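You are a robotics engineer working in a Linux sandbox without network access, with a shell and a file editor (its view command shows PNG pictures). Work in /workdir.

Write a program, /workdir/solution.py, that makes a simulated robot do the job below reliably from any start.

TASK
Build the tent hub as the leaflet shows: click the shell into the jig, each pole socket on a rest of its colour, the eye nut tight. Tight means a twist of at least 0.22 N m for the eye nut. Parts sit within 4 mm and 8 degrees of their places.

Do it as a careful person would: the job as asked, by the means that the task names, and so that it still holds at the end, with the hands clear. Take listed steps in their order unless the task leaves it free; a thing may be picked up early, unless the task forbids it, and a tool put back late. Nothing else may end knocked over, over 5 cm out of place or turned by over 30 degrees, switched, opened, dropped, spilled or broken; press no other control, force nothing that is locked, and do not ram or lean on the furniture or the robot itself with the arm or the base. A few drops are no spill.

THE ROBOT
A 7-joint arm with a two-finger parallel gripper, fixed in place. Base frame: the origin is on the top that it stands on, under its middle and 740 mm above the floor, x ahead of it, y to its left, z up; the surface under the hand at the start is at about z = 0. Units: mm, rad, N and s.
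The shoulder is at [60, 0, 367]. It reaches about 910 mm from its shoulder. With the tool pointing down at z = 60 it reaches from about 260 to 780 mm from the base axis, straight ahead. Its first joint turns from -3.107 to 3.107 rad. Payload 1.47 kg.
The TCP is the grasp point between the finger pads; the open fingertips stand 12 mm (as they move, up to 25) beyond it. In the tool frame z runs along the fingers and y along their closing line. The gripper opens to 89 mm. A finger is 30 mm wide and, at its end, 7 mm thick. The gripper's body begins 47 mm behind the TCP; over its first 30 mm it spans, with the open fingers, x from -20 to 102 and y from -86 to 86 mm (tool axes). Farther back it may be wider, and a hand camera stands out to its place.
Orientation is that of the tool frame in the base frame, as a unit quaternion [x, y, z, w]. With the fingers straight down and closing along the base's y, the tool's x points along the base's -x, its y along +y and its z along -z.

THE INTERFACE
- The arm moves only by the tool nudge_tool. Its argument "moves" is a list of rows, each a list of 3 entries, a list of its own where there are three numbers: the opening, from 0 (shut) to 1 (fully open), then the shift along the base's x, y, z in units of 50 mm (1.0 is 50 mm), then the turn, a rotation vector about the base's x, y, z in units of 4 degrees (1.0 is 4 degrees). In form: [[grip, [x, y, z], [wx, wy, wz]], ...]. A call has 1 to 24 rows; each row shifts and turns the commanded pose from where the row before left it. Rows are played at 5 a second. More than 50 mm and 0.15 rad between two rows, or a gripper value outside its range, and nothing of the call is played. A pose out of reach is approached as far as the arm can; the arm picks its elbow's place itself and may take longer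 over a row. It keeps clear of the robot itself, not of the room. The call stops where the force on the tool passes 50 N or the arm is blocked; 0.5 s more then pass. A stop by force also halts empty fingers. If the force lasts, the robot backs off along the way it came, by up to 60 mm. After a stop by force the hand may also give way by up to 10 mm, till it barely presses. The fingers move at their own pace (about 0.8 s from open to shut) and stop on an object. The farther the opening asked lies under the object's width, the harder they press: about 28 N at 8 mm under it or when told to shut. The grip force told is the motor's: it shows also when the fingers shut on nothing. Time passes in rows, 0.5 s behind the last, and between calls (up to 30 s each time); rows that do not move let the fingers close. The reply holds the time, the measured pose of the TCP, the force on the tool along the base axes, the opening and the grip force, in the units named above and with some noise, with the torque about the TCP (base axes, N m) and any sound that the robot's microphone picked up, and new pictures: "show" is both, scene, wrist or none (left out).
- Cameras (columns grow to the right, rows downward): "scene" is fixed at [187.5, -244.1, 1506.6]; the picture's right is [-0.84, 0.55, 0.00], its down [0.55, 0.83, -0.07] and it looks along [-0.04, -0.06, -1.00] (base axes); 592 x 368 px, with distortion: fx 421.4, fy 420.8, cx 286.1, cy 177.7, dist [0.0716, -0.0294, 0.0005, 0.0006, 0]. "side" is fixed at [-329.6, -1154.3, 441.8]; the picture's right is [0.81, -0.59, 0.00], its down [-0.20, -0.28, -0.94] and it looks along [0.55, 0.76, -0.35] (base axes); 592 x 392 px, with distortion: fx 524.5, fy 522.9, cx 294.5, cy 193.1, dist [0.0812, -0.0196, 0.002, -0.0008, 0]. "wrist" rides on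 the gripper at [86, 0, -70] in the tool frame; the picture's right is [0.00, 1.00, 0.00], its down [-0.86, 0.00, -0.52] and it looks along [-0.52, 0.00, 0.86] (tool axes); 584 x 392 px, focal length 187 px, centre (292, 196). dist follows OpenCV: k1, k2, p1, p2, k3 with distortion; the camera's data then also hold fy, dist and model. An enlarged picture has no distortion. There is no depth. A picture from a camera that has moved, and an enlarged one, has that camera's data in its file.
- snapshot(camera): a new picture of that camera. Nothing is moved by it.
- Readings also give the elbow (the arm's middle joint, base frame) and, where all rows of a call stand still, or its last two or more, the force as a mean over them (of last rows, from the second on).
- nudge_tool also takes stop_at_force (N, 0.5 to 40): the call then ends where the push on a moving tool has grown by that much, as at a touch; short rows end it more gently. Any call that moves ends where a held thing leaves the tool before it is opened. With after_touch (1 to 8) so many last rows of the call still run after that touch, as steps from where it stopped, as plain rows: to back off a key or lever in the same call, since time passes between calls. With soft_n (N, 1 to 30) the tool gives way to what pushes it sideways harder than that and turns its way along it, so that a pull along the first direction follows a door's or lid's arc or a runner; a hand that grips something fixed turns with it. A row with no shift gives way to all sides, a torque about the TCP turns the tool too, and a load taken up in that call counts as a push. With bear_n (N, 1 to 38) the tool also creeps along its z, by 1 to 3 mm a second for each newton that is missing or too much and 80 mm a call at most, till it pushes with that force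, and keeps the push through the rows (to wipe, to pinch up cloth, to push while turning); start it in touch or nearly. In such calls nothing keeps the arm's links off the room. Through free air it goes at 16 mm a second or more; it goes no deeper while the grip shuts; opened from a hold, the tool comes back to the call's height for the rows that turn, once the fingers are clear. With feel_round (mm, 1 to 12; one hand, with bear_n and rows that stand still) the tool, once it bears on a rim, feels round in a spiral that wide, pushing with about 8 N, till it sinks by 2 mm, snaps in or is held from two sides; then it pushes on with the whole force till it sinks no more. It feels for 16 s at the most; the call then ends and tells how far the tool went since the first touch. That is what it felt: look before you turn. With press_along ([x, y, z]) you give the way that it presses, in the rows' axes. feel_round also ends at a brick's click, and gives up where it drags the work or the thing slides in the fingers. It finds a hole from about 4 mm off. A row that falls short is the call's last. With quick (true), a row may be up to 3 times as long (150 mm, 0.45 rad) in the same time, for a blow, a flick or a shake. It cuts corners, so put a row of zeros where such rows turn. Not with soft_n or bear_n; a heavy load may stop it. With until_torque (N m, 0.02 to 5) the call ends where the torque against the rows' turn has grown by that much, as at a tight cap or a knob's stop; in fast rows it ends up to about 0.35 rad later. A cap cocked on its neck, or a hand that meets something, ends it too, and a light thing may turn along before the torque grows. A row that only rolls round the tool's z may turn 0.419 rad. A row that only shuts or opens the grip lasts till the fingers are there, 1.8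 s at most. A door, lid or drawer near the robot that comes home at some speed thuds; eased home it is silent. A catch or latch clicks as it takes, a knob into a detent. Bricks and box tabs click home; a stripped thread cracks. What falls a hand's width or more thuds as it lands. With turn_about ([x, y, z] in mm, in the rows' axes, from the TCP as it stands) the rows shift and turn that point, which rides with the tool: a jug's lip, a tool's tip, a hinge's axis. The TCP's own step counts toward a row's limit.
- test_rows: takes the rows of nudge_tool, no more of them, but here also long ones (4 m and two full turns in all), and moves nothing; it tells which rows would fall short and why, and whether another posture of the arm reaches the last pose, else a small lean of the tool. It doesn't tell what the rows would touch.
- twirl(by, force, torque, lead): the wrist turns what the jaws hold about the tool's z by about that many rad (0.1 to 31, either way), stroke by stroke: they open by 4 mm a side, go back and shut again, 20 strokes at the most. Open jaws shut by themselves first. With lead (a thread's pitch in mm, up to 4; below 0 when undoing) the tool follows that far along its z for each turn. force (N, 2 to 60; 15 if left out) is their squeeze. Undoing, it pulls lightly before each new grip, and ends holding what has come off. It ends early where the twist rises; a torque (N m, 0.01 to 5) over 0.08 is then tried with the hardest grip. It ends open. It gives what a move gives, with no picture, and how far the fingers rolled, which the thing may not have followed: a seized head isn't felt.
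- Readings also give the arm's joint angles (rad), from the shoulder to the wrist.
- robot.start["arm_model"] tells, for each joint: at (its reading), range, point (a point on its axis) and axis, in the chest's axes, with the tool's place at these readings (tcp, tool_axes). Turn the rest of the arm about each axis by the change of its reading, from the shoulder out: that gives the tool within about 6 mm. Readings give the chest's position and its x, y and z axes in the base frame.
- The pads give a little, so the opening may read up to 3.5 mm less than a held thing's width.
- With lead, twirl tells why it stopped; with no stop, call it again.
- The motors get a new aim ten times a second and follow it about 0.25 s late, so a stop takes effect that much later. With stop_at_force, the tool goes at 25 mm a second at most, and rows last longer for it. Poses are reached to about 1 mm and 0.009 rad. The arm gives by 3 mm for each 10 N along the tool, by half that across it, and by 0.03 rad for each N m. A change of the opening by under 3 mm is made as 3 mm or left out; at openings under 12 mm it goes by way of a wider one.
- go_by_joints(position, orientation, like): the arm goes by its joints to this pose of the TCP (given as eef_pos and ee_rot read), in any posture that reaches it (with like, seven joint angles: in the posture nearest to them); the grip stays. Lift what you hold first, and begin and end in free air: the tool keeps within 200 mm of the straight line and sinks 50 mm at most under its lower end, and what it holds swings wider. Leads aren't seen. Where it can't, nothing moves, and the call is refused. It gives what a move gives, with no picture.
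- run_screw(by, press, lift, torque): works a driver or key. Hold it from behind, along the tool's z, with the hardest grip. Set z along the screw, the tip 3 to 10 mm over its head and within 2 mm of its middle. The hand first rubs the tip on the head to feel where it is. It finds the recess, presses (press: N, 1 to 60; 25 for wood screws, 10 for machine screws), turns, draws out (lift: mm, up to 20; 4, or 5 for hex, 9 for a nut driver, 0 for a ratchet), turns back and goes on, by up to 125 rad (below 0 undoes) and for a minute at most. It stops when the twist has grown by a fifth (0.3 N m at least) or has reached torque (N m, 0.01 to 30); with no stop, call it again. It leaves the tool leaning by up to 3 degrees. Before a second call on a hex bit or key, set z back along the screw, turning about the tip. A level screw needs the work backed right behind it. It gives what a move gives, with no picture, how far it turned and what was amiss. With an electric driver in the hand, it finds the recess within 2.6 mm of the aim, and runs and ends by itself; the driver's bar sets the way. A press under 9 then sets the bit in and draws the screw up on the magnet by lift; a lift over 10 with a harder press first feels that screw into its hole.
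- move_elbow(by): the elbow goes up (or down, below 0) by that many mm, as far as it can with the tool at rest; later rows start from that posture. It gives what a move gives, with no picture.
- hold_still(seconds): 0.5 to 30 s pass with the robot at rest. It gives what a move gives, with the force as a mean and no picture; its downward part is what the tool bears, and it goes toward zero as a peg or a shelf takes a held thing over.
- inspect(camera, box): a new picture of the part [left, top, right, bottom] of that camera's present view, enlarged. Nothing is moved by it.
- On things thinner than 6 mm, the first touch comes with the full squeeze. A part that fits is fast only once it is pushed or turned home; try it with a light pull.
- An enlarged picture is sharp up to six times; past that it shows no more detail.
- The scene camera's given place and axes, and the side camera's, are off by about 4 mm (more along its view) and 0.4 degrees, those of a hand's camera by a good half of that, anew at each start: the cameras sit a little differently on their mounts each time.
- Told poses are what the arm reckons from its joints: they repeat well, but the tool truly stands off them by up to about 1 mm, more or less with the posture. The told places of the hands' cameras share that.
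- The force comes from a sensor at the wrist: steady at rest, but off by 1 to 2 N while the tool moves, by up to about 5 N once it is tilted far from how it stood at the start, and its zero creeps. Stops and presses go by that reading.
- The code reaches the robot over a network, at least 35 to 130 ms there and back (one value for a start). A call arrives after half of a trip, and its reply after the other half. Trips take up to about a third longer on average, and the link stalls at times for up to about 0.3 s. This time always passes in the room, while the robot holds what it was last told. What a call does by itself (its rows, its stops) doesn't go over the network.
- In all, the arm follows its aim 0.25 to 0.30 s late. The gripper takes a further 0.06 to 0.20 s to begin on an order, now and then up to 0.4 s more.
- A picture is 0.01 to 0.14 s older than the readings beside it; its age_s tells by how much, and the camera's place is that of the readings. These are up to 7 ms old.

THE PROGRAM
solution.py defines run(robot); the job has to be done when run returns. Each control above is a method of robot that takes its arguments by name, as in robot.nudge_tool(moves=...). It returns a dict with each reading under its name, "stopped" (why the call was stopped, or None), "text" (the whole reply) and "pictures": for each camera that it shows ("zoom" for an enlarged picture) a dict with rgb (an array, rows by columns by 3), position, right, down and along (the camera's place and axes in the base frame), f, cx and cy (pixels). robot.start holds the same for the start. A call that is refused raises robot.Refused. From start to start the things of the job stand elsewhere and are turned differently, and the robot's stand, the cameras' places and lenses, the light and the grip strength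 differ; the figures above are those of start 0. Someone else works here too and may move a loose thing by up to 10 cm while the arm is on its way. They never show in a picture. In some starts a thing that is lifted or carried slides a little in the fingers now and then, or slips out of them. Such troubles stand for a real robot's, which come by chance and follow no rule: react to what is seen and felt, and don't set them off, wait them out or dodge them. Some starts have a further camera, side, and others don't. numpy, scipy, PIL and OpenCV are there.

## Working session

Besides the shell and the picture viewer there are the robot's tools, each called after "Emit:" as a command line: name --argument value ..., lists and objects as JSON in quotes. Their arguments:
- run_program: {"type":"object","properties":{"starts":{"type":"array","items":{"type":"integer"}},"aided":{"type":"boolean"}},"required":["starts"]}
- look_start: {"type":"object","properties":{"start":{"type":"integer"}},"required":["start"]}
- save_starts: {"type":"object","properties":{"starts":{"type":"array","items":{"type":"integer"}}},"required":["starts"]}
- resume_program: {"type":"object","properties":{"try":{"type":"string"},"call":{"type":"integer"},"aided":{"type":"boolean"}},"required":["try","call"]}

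Start 0 reads:
time_s: 0.0
eef_pos: [280.6, -316.4, 267.4]
ee_rot: [0.001, 1.0, -0.001, 0.0]
contact_force: [0.0, 0.0, 0.0]
torque: [0.0, 0.0, 0.0]
gripper_width: 88.9
grasp_force: 0.1
joint angles: [-1.04, -0.204, 0.077, 2.44, 0.019, 0.906, 2.166]
elbow: [58.9, 8.9, 664.9]
chest position: [-0.1, -0.1, 366.9]
chest axes: [[1.0, -0.0004, 0.0], [0.0004, 1.0, 0.0], [0.0, 0.0, 1.0]]
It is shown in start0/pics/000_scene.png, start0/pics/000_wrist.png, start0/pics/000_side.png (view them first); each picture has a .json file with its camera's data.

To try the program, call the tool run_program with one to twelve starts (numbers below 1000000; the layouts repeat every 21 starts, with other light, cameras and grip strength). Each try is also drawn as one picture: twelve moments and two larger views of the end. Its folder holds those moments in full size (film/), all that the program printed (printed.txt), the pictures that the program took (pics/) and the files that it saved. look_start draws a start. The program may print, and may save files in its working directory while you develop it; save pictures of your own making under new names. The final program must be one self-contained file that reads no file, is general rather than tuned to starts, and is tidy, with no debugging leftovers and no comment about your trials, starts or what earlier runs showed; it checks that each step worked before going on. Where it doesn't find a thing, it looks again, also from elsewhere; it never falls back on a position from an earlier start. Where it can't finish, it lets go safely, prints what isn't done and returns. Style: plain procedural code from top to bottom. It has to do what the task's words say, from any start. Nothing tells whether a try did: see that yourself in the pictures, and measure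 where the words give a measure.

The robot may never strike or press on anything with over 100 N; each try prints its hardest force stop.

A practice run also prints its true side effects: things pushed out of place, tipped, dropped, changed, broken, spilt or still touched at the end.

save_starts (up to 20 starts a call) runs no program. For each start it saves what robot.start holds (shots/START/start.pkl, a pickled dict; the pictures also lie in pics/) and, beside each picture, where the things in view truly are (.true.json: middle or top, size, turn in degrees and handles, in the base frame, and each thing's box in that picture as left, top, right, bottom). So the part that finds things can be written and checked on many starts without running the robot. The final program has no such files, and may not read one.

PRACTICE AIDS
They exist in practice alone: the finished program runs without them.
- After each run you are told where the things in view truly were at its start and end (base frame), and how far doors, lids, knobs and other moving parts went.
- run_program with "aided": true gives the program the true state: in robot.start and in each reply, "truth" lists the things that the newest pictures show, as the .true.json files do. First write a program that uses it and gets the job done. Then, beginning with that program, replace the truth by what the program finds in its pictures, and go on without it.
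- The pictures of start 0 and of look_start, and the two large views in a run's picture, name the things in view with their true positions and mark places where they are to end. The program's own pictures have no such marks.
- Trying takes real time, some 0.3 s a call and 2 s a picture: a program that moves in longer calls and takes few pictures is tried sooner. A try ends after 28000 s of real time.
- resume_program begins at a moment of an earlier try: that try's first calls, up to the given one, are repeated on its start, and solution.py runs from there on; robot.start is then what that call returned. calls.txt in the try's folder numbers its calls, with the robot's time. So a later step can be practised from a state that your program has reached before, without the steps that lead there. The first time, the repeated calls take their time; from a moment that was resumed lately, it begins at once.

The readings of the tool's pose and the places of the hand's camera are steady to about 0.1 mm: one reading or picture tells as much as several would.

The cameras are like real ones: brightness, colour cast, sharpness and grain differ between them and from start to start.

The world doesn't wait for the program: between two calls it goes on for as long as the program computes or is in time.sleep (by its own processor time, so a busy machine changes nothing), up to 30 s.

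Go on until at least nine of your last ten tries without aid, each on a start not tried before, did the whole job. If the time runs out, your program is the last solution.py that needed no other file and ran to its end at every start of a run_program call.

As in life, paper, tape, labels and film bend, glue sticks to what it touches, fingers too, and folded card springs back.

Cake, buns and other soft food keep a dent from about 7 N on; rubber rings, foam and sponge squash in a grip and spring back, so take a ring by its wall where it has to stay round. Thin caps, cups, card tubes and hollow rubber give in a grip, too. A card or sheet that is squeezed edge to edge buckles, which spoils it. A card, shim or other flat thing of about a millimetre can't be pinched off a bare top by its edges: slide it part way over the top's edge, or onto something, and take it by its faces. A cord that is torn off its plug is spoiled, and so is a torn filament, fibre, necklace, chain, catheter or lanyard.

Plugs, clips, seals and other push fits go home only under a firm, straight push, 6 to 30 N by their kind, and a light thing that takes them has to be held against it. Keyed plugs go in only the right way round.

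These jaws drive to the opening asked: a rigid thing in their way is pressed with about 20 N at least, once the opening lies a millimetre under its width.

```bash
cd /workdir; ls -laR . | head -50; cat start0/pics/*.json; nproc; python3 -V
```

```text
.:
total 16
drwxr-xr-x  4 agent agent 4096 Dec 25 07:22 .
drwxr-xr-x 22 root  root  4096 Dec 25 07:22 ..
drwxr-xr-x  2 agent agent 4096 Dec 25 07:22 pics
drwxr-xr-x  3 agent agent 4096 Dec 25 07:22 start0

./pics:
total 8
drwxr-xr-x 2 agent agent 4096 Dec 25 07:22 .
drwxr-xr-x 4 agent agent 4096 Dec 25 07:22 ..

./start0:
total 12
drwxr-xr-x 3 agent agent 4096 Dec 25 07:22 .
drwxr-xr-x 4 agent agent 4096 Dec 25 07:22 ..
drwxr-xr-x 2 agent agent 4096 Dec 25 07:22 pics

./start0/pics:
total 980
drwxr-xr-x 2 agent agent   4096 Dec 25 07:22 .
drwxr-xr-x 3 agent agent   4096 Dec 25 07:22 ..
-rw-r--r-- 1 agent agent    275 Jan  1  1970 000_scene.json
-rw-r--r-- 1 agent agent 328008 Jan  1  1970 000_scene.png
-rw-r--r-- 1 agent agent    276 Jan  1  1970 000_side.json
-rw-r--r-- 1 agent agent 342783 Jan  1  1970 000_side.png
-rw-r--r-- 1 agent agent    192 Jan  1  1970 000_wrist.json
-rw-r--r-- 1 agent agent 304350 Jan  1  1970 000_wrist.png
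{"position": [187.5, -244.1, 1506.6], "right": [-0.8366, 0.5478, 0.0], "down": [0.5464, 0.8344, -0.0719], "along": [-0.0394, -0.0601, -0.9974], "f": 421.4, "cx": 286.1, "cy": 177.7, "fy": 420.8, "dist": [0.0716, -0.0294, 0.0005, 0.0006, 0], "model": "radial", "age_s": 0.103}{"position": [-329.6, -1154.3, 441.8], "right": [0.8077, -0.5896, 0.0], "down": [-0.2041, -0.2796, -0.9382], "along": [0.5532, 0.7577, -0.3462], "f": 524.5, "cx": 294.5, "cy": 193.1, "fy": 522.9, "dist": [0.0812, -0.0196, 0.002, -0.0008, 0], "model": "radial", "age_s": 0.082}{"position": [194.1, -316.5, 337.4], "right": [0.0004, 1.0, -0.0006], "down": [0.8558, -0.0, 0.5174], "along": [0.5174, -0.0007, -0.8558], "f": 187.0, "cx": 292.0, "cy": 196.0, "age_s": 0.078}2
Python 3.13.15
```

View /workdir/start0/pics/000_scene.png

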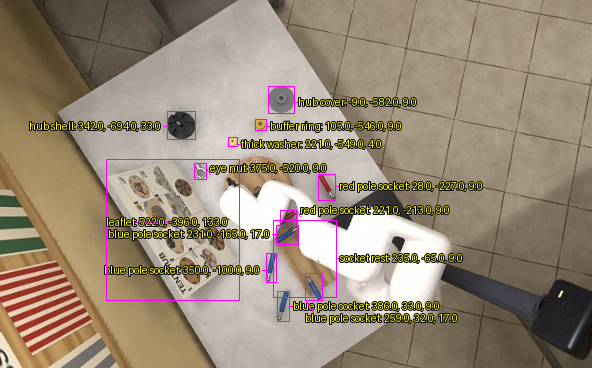

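View /workdir/start0/pics/000_wrist.png

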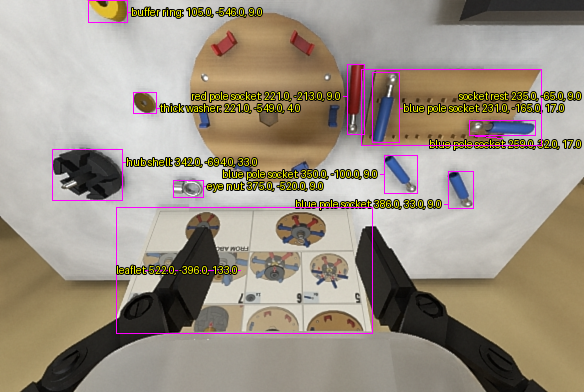

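View /workdir/start0/pics/000_side.png

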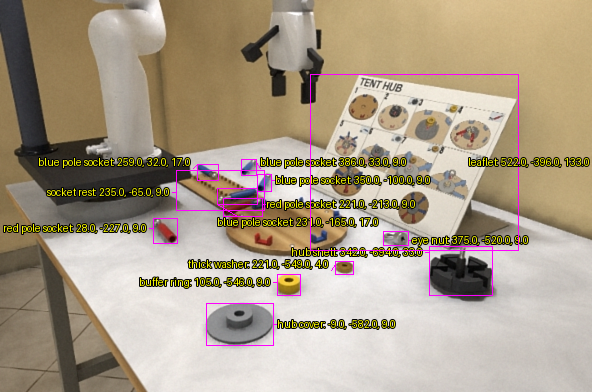

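Emit:
save_starts --starts '[0,1,2,3,4,5,6,7,8,9,10,11,12,13,14,15,16,17,18,19]'

```text
shots/0: start.pkl, pics/000_scene.true.json, pics/000_wrist.true.json, pics/000_side.true.json
shots/1: start.pkl, pics/000_scene.true.json, pics/000_wrist.true.json, pics/000_side.true.json
shots/2: start.pkl, pics/000_scene.true.json, pics/000_wrist.true.json, pics/000_side.true.json
shots/3: start.pkl, pics/000_scene.true.json, pics/000_wrist.true.json, pics/000_side.true.json
shots/4: start.pkl, pics/000_scene.true.json, pics/000_wrist.true.json, pics/000_side.true.json
shots/5: start.pkl, pics/000_scene.true.json, pics/000_wrist.true.json, pics/000_side.true.json
shots/6: start.pkl, pics/000_scene.true.json, pics/000_wrist.true.json, pics/000_side.true.json
shots/7: start.pkl, pics/000_scene.true.json, pics/000_wrist.true.json, pics/000_side.true.json
shots/8: start.pkl, pics/000_scene.true.json, pics/000_wrist.true.json, pics/000_side.true.json
shots/9: start.pkl, pics/000_scene.true.json, pics/000_wrist.true.json, pics/000_side.true.json
shots/10: start.pkl, pics/000_scene.true.json, pics/000_wrist.true.json, pics/000_side.true.json
shots/11: start.pkl, pics/000_scene.true.json, pics/000_wrist.true.json, pics/000_side.true.json
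shots/12: start.pkl, pics/000_scene.true.json, pics/000_wrist.true.json, pics/000_side.true.json
shots/13: start.pkl, pics/000_scene.true.json, pics/000_wrist.true.json, pics/000_side.true.json
shots/14: start.pkl, pics/000_scene.true.json, pics/000_wrist.true.json, pics/000_side.true.json
shots/15: start.pkl, pics/000_scene.true.json, pics/000_wrist.true.json, pics/000_side.true.json
shots/16: start.pkl, pics/000_scene.true.json, pics/000_wrist.true.json, pics/000_side.true.json
shots/17: start.pkl, pics/000_scene.true.json, pics/000_wrist.true.json, pics/000_side.true.json
shots/18: start.pkl, pics/000_scene.true.json, pics/000_wrist.true.json, pics/000_side.true.json
shots/19: start.pkl, pics/000_scene.true.json, pics/000_wrist.true.json, pics/000_side.true.json
```

```bash
cd /workdir; ls shots shots/0 shots/0/pics; cat shots/0/pics/*scene.true.json; python3 -c "
import pickle
d=pickle.load(open('shots/0/start.pkl','rb'))
for k,v in d.items():
    if k=='pictures':
        for c,p in v.items(): print(c,{a:(b.shape if a=='rgb' else b) for a,b in p.items()})
    else: print(k,v)
"
```

```text
shots:
0
1
10
11
12
13
14
15
16
17
18
19
2
3
4
5
6
7
8
9

shots/0:
pics
start.pkl

shots/0/pics:
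000_scene.json
000_scene.png
000_scene.true.json
000_side.json
000_side.png
000_side.true.json
000_wrist.json
000_wrist.png
000_wrist.true.json
{"time_s": 0.0, "things": [{"name": "buffer ring", "centre": [105.0, -546.0, 9.0], "size": [36.0, 36.0, 17.0], "yaw": 166.0, "tilt": 0, "foot_top_z": [0.0, 17.0], "box": [255, 119, 266, 130]}, {"name": "blue pole socket", "centre": [350.0, -100.0, 9.0], "size": [98.0, 18.0, 18.0], "yaw": -135.0, "tilt": 0, "foot_top_z": [0.0, 18.0], "box": [266, 253, 276, 282]}, {"name": "blue pole socket", "centre": [231.0, -165.0, 17.0], "size": [98.0, 18.0, 18.0], "yaw": 0.0, "tilt": 0, "foot_top_z": [8.0, 26.0], "box": [276, 225, 298, 244]}, {"name": "blue pole socket", "centre": [386.0, 33.0, 9.0], "size": [98.0, 18.0, 18.0], "yaw": -139.0, "tilt": 0, "foot_top_z": [0.0, 18.0], "box": [277, 291, 289, 321]}, {"name": "blue pole socket", "centre": [259.0, 32.0, 17.0], "size": [98.0, 18.0, 18.0], "yaw": 87.0, "tilt": 0, "foot_top_z": [8.0, 26.0], "box": [305, 273, 322, 300]}, {"name": "red pole socket", "centre": [28.0, -227.0, 9.0], "size": [98.0, 18.0, 18.0], "yaw": -94.0, "tilt": 0, "foot_top_z": [0.0, 18.0], "box": [318, 174, 335, 200]}, {"name": "red pole socket", "centre": [221.0, -213.0, 9.0], "size": [98.0, 18.0, 18.0], "yaw": -176.0, "tilt": 0, "foot_top_z": [0.0, 18.0], "box": [280, 210, 296, 225]}, {"name": "hub cover", "centre": [-9.0, -582.0, 9.0], "size": [96.0, 96.0, 18.0], "yaw": 92.0, "tilt": 0, "foot_top_z": [0.0, 18.0], "box": [268, 86, 294, 113]}, {"name": "thick washer", "centre": [221.0, -549.0, 4.0], "size": [30.0, 30.0, 8.0], "yaw": 94.0, "tilt": 0, "foot_top_z": [0.0, 8.0], "box": [228, 137, 237, 146]}, {"name": "hub shell", "centre": [342.0, -694.0, 33.0], "size": [95.0, 96.0, 66.0], "yaw": 28.0, "tilt": 0, "foot_top_z":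 [0.0, 66.0], "box": [167, 111, 195, 139]}, {"name": "eye nut", "centre": [375.0, -520.0, 9.0], "size": [41.0, 24.0, 53.0], "yaw": 168.0, "tilt": 104, "foot_top_z": [-9.0, 27.0], "box": [194, 163, 206, 179]}, {"name": "leaflet", "centre": [522.0, -396.0, 133.0], "size": [420.0, 193.0, 265.0], "yaw": -90.0, "tilt": 0, "foot_top_z": [0.0, 265.0], "box": [106, 159, 239, 300]}, {"name": "socket rest", "centre": [235.0, -65.0, 9.0], "size": [244.0, 112.0, 17.0], "yaw": -90.0, "tilt": 0, "foot_top_z": [0.0, 17.0], "box": [273, 220, 336, 297]}]}stopped None
text time_s: 0.0
eef_pos: [280.6, -316.4, 267.4]
ee_rot: [0.001, 1.0, -0.001, 0.0]
contact_force: [0.0, 0.0, 0.0]
torque: [0.0, 0.0, 0.0]
gripper_width: 88.9
grasp_force: 0.1
joint angles: [-1.04, -0.204, 0.077, 2.44, 0.019, 0.906, 2.166]
elbow: [58.9, 8.9, 664.9]
chest position: [-0.1, -0.1, 366.9]
chest axes: [[1.0, -0.0004, 0.0], [0.0004, 1.0, 0.0], [0.0, 0.0, 1.0]]
time_s 0.0
eef_pos [280.6, -316.4, 267.4]
ee_rot [0.001, 1.0, -0.001, 0.0]
contact_force [0.0, 0.0, 0.0]
torque [0.0, 0.0, 0.0]
gripper_width 88.9
grasp_force 0.1
joint angles [-1.04, -0.204, 0.077, 2.44, 0.019, 0.906, 2.166]
elbow [58.9, 8.9, 664.9]
chest position [-0.1, -0.1, 366.9]
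chest axes [[1.0, -0.0004, 0.0], [0.0004, 1.0, 0.0], [0.0, 0.0, 1.0]]
scene {'position': array([ 187.5, -244.1, 1506.6]), 'right': array([-0.8366,  0.5478,  0.    ]), 'down': array([ 0.5464,  0.8344, -0.0719]), 'along': array([-0.0394, -0.0601, -0.9974]), 'f': 421.4, 'cx': 286.1, 'cy': 177.7, 'fy': 420.8, 'dist': array([ 0.0716, -0.0294,  0.0005,  0.0006,  0.    ]), 'model': 'radial', 'age_s': 0.103, 'rgb': (368, 592, 3)}
wrist {'position': array([ 194.1, -316.5,  337.4]), 'right': array([ 4.e-04,  1.e+00, -6.e-04]), 'down': array([ 0.8558, -0.    ,  0.5174]), 'along': array([ 5.174e-01, -7.000e-04, -8.558e-01]), 'f': 187.0, 'cx': 292.0, 'cy': 196.0, 'age_s': 0.078, 'rgb': (392, 584, 3)}
side {'position': array([ -329.6, -1154.3,   441.8]), 'right': array([ 0.8077, -0.5896,  0.    ]), 'down': array([-0.2041, -0.2796, -0.9382]), 'along': array([ 0.5532,  0.7577, -0.3462]), 'f': 524.5, 'cx': 294.5, 'cy': 193.1, 'fy': 522.9, 'dist': array([ 0.0812, -0.0196,  0.002 , -0.0008,  0.    ]), 'model': 'radial', 'age_s': 0.082, 'rgb': (392, 592, 3)}
arm_model {'at': [-1.03969, -0.20455, 0.07645, 2.4398, 0.01937, 0.90495, 2.1656], 'range': [[-3.05433, 3.05433], [-2.02458, 2.05949], [-3.05433, 3.05433], [-0.05236, 3.15905], [-3.05433, 3.05433], [-1.65806, 3.10669], [-3.05433, 3.05433]], 'point': [[60.0, 0.0, 0.0], [60.0, 0.0, 0.0], [29.9, 51.3, 286.9], [59.3, 9.1, 297.6], [238.1, -253.0, 147.2], [238.1, -253.0, 147.2], [280.7, -316.1, 50.3]], 'axis': [[0.0, 0.0, 1.0], [0.8622, 0.5065, 0.0], [-0.1029, 0.1751, 0.9792], [0.8218, 0.5696, -0.0155], [0.4404, -0.6522, -0.6171], [0.8286, 0.5598, -0.0003], [0.0002, -0.0009, -1.0]], 'slides': [False, False, False, False, False, False, False], 'tcp': [280.7, -316.2, -99.5], 'tool_axes': [[-1.0, 0.0006, -0.0002], [0.0006, 1.0, -0.0009], [0.0002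, -0.0009, -1.0]]}
```

```bash
cd /workdir; python3 -c "
from PIL import Image
for cam in ['scene','wrist','side']:
    ims=[Image.open(f'shots/{i}/pics/000_{cam}.png') for i in range(12)]
    W=max(i.width for i in ims);H=max(i.height for i in ims)
    o=Image.new('RGB',(W*3,H*4))
    for k,i in enumerate(ims): o.paste(i,((k%3)*W,(k//3)*H))
    o.save(f'pics/m_{cam}.png')
"
cat > solution.py <<'E'
import numpy as np
from PIL import Image
def run(robot):
    r=robot.inspect(camera='side',box=[300,60,530,250])
    print(r['text'])
    r=robot.inspect(camera='side',box=[330,85,430,165])
    r=robot.inspect(camera='side',box=[410,90,510,170])
    r=robot.inspect(camera='side',box=[310,125,410,205])
    r=robot.inspect(camera='side',box=[390,140,490,220])
    r=robot.inspect(camera='side',box=[220,190,350,270])
    r=robot.inspect(camera='side',box=[410,220,510,300])
    r=robot.inspect(camera='wrist',box=[180,0,360,180])
    r=robot.inspect(camera='wrist',box=[40,130,140,210])
    r=robot.inspect(camera='wrist',box=[150,160,230,220])
    r=robot.inspect(camera='wrist',box=[120,200,380,340])
    print(r['text'], {k:v for k,v in r['pictures']['zoom'].items() if k!='rgb'}, r['pictures']['zoom']['rgb'].shape)
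E
```

```text
(no output)
```

Emit:
run_program --starts '[0]' --aided true

```text
start 0: the program ran to its end; ended at 1 s after 11 calls; force stops 0; side effects: none; picture: runs/002_start0/film.png
truly, at the start (base frame, mm): buffer ring middle [105.0, -546.0, 9.0], turned 166.0 degrees; blue pole socket middle [350.0, -100.0, 9.0], turned -135.0 degrees; blue pole socket middle [231.0, -165.0, 17.0], turned 0.0 degrees; blue pole socket middle [386.0, 33.0, 9.0], turned -139.0 degrees; blue pole socket middle [259.0, 32.0, 17.0], turned 87.0 degrees; red pole socket middle [28.0, -227.0, 9.0], turned -94.0 degrees; red pole socket middle [221.0, -213.0, 9.0], turned -176.0 degrees; hub cover middle [-9.0, -582.0, 9.0], turned 92.0 degrees; thick washer middle [221.0, -549.0, 4.0], turned 94.0 degrees; hub shell middle [342.0, -694.0, 33.0], turned 28.0 degrees; eye nut middle [375.0, -520.0, 9.0], turned 168.0 degrees; leaflet middle [522.0, -396.0, 133.0], turned -90.0 degrees; socket rest middle [235.0, -65.0, 9.0], turned -90.0 degrees
truly, at the end (base frame, mm): buffer ring middle [105.0, -546.0, 9.0], turned 166.0 degrees; blue pole socket middle [350.0, -100.0, 9.0], turned -135.0 degrees; blue pole socket middle [231.0, -165.0, 17.0], turned 0.0 degrees; blue pole socket middle [386.0, 33.0, 9.0], turned -139.0 degrees; blue pole socket middle [259.0, 32.0, 17.0], turned 87.0 degrees; red pole socket middle [28.0, -227.0, 9.0], turned -94.0 degrees; red pole socket middle [221.0, -213.0, 9.0], turned -176.0 degrees; hub cover middle [-9.0, -582.0, 9.0], turned 92.0 degrees; thick washer middle [221.0, -549.0, 4.0], turned 94.0 degrees; hub shell middle [342.0, -694.0, 33.0], turned 28.0 degrees; eye nut middle [375.0, -520.0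, 9.0], turned 168.0 degrees; leaflet middle [522.0, -396.0, 133.0], turned -90.0 degrees; socket rest middle [235.0, -65.0, 9.0], turned -90.0 degrees
2.07 times; it has an f, cx and cy of its own
2.25 times; it has an f, cx and cy of its own {'position': array([ 194.2, -316.4,  337.4]), 'right': array([-0.e+00,  1.e+00, -6.e-04]), 'down': array([8.558e-01, 4.000e-04, 5.174e-01]), 'along': array([ 5.174e-01, -5.000e-04, -8.558e-01]), 'f': 420.1, 'cx': 386.3, 'cy': 29.8, 'age_s': 0.093} (392, 584, 3)
```

View /workdir/pics/m_scene.png

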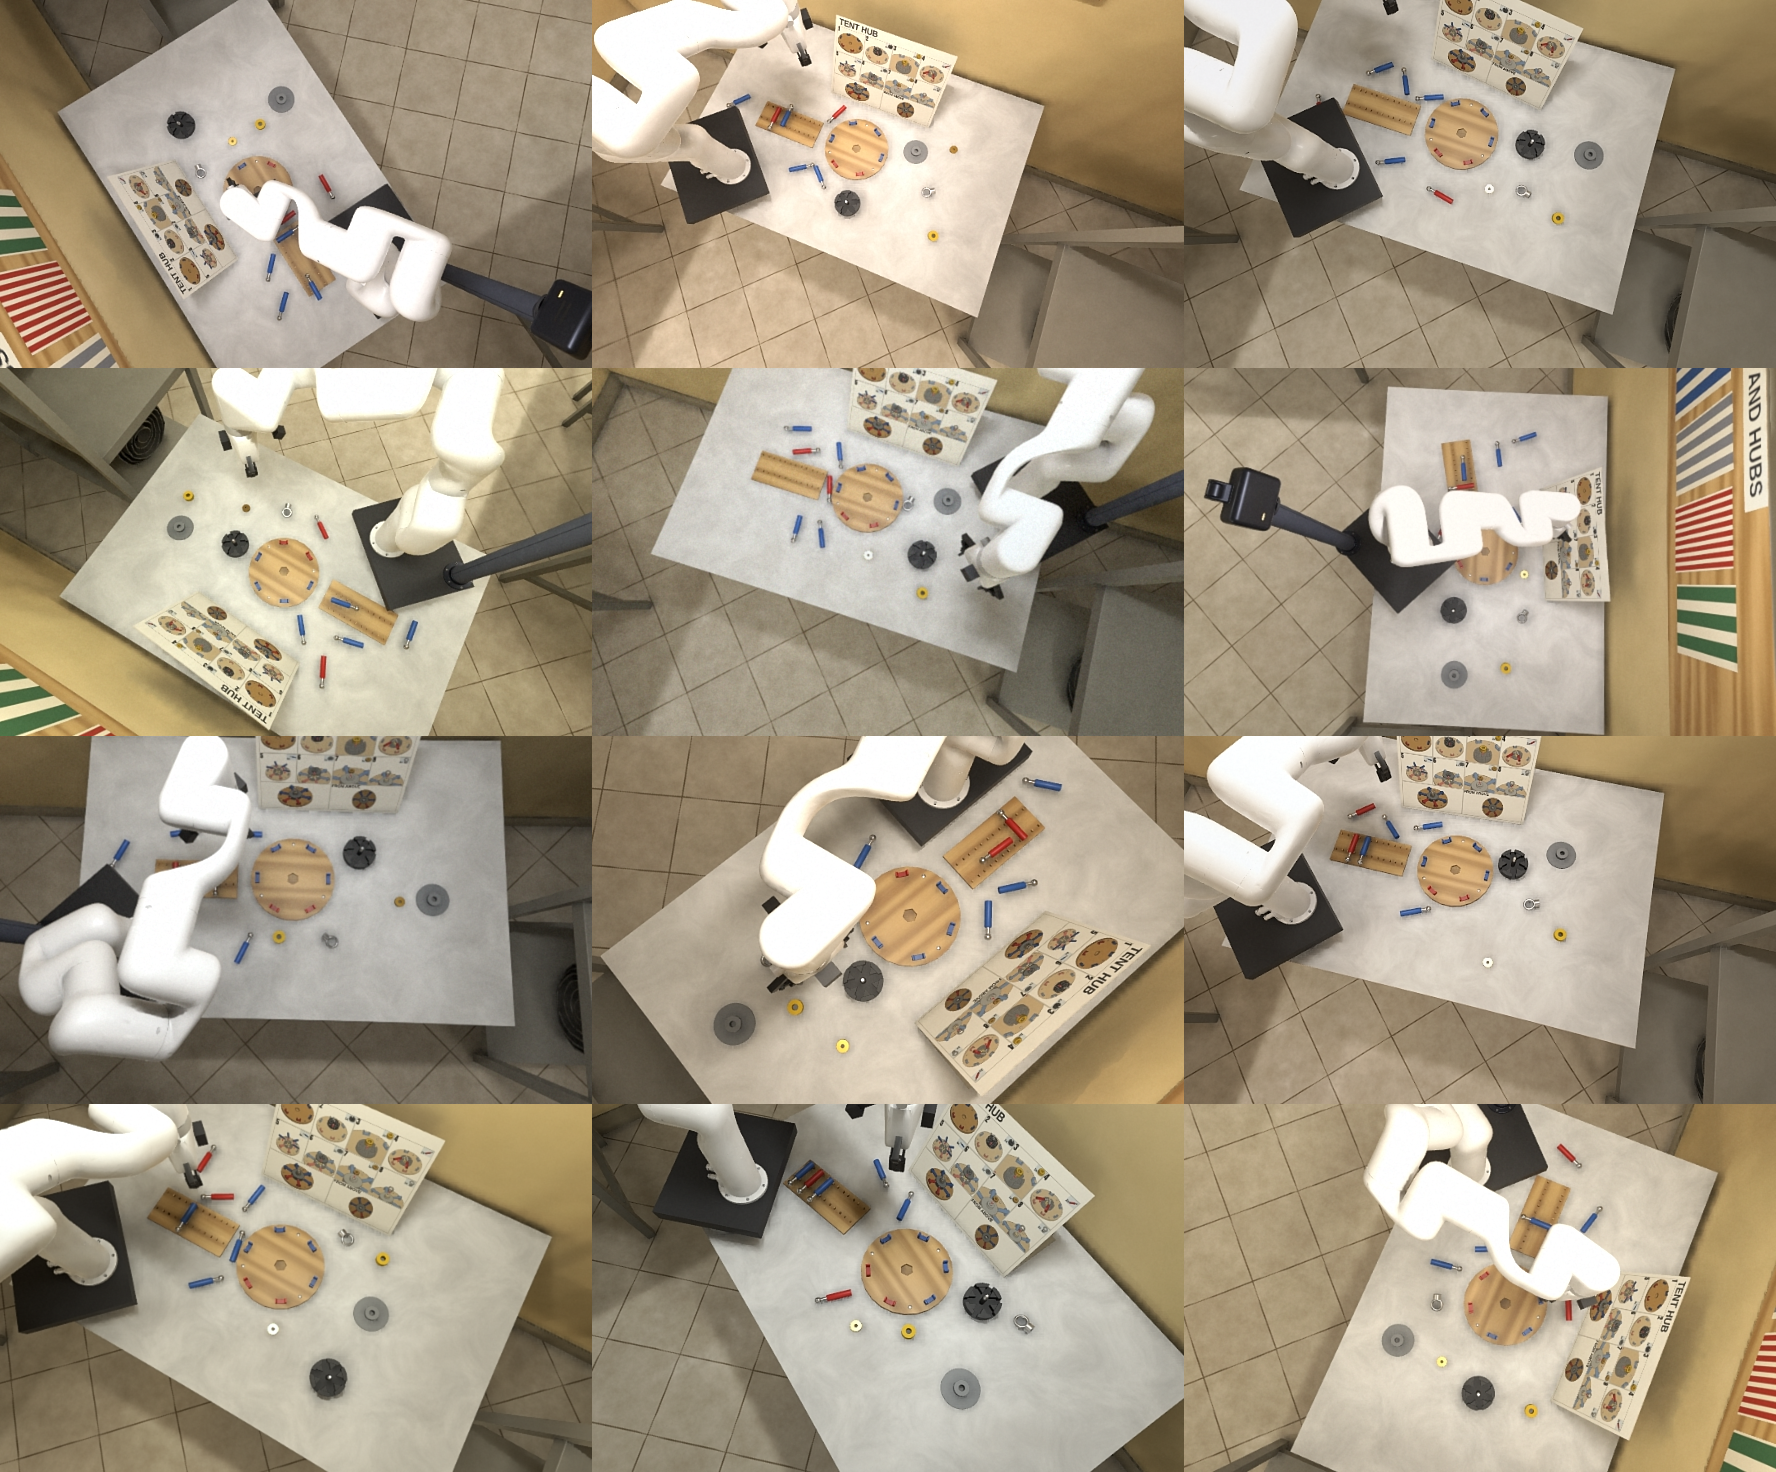

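View /workdir/pics/m_wrist.png

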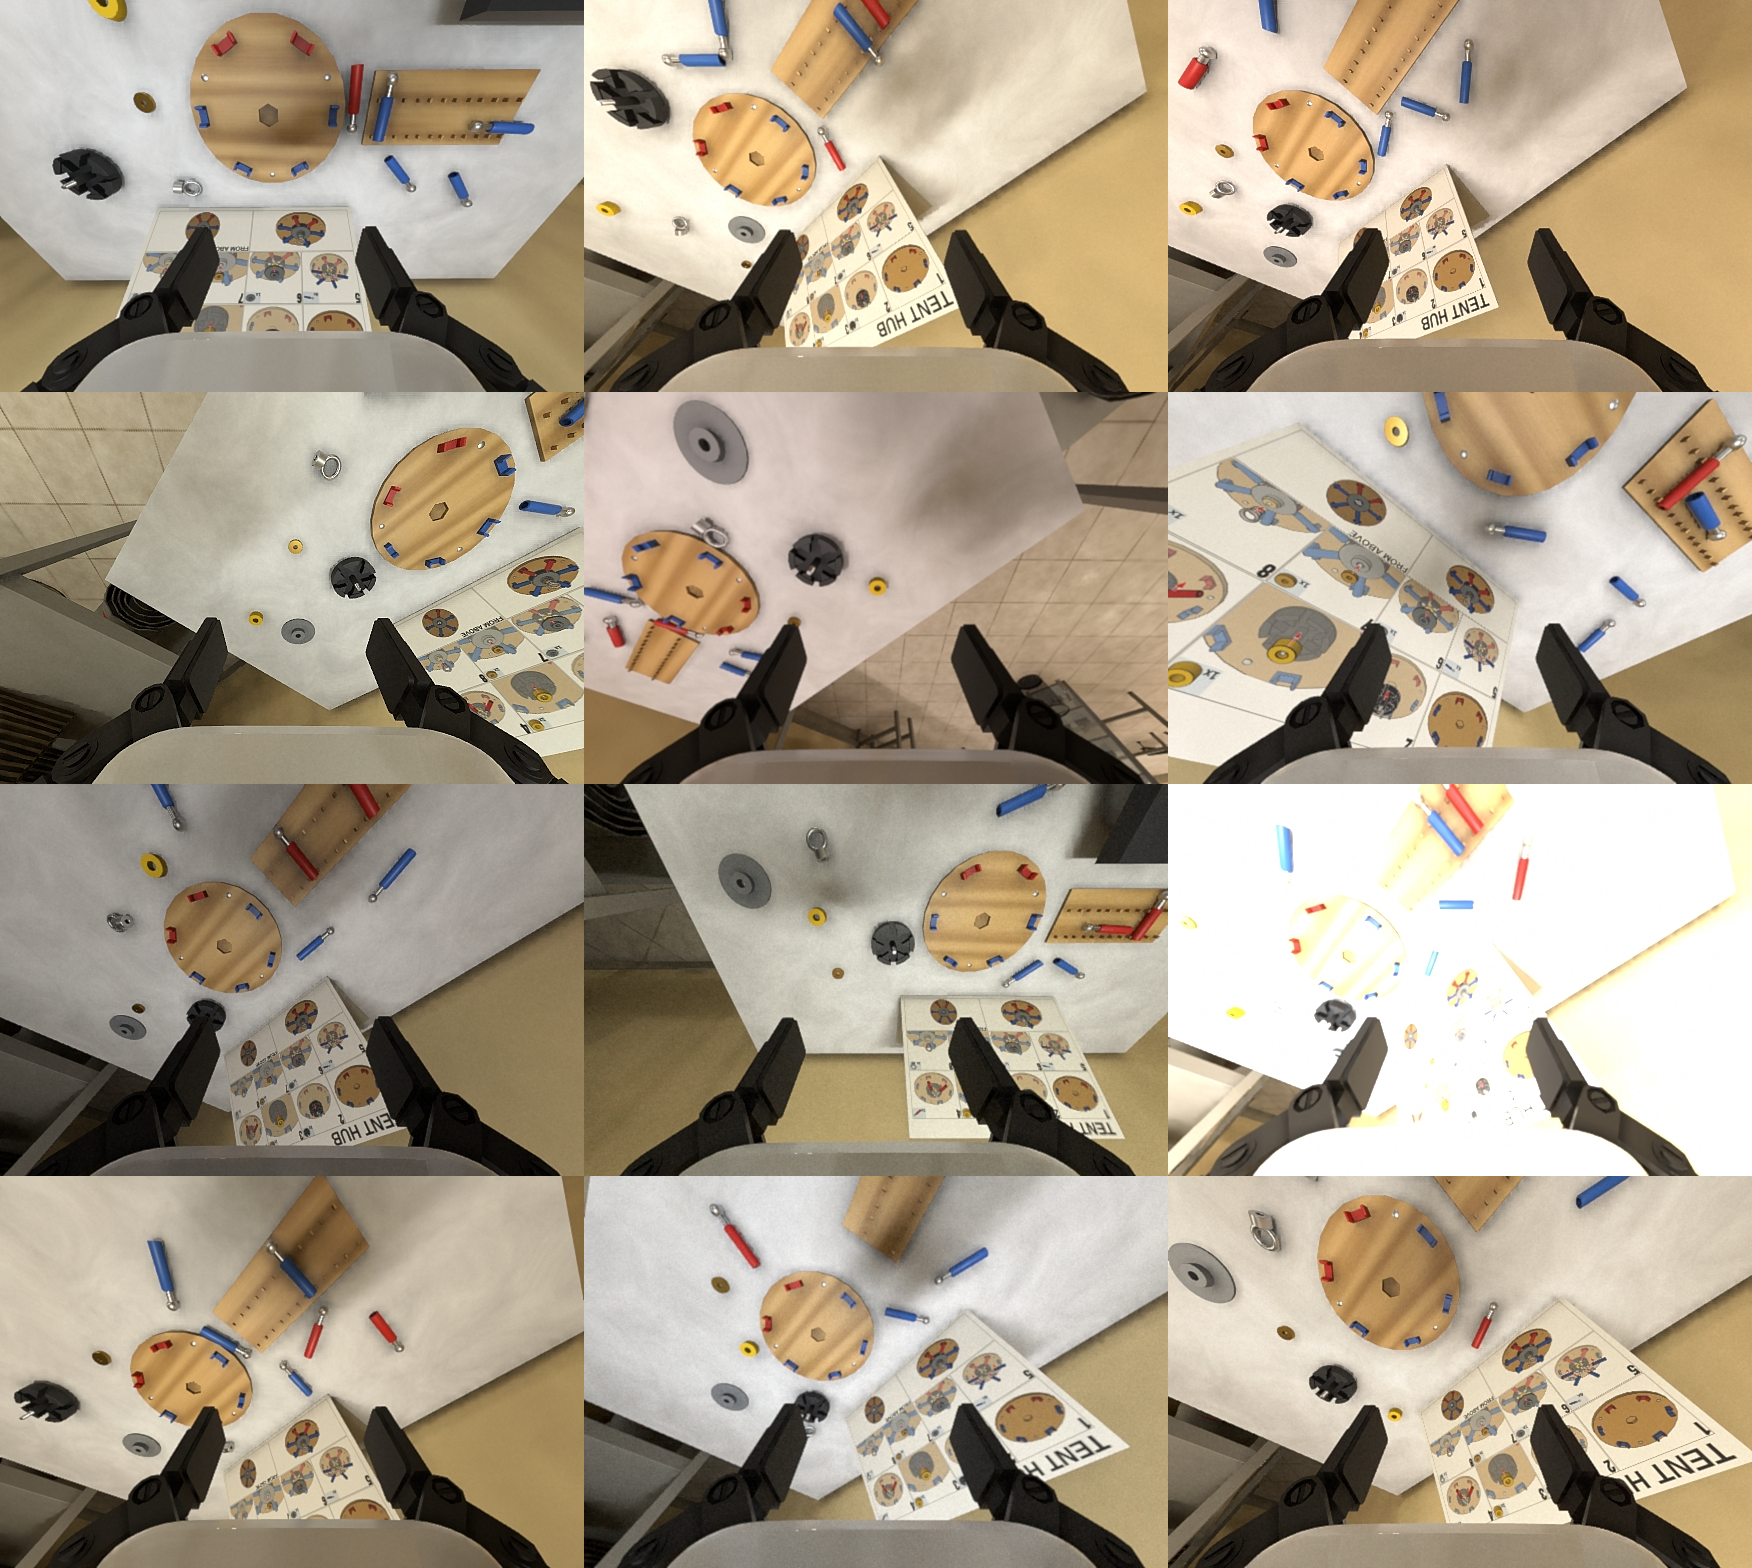

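```bash
cd /workdir; ls runs/002_start0 runs/002_start0/pics; cat runs/002_start0/calls.txt; python3 -c "
from PIL import Image
import glob
fs=sorted(glob.glob('runs/002_start0/pics/*zoom*.png'))
ims=[Image.open(f) for f in fs]
print([i.size for i in ims])
W=max(i.width for i in ims);H=max(i.height for i in ims)
o=Image.new('RGB',(W*2,H*2))
for k,i in enumerate(ims[1:5]): o.paste(i,((k%2)*W,(k//2)*H))
o.save('pics/a.png')
o=Image.new('RGB',(W*3,H*2))
for k,i in enumerate(ims[5:]): o.paste(i,((k%3)*W,(k//3)*H))
o.save('pics/b.png')
"
```

```text
runs/002_start0:
calls.txt
film
film.png
pics
printed.txt
solution.py

runs/002_start0/pics:
000_scene.json
000_scene.png
000_side.json
000_side.png
000_wrist.json
000_wrist.png
001_zoom.json
001_zoom.png
002_zoom.json
002_zoom.png
003_zoom.json
003_zoom.png
004_zoom.json
004_zoom.png
005_zoom.json
005_zoom.png
006_zoom.json
006_zoom.png
007_zoom.json
007_zoom.png
008_zoom.json
008_zoom.png
009_zoom.json
009_zoom.png
010_zoom.json
010_zoom.png
011_zoom.json
011_zoom.png
1 0.1 s inspect
2 0.1 s inspect
3 0.2 s inspect
4 0.3 s inspect
5 0.3 s inspect
6 0.4 s inspect
7 0.5 s inspect
8 0.5 s inspect
9 0.6 s inspect
10 0.7 s inspect
11 0.8 s inspect
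[(592, 393), (592, 393), (592, 393), (592, 393), (592, 393), (592, 393), (592, 393), (584, 392), (584, 392), (584, 392), (584, 392)]
```

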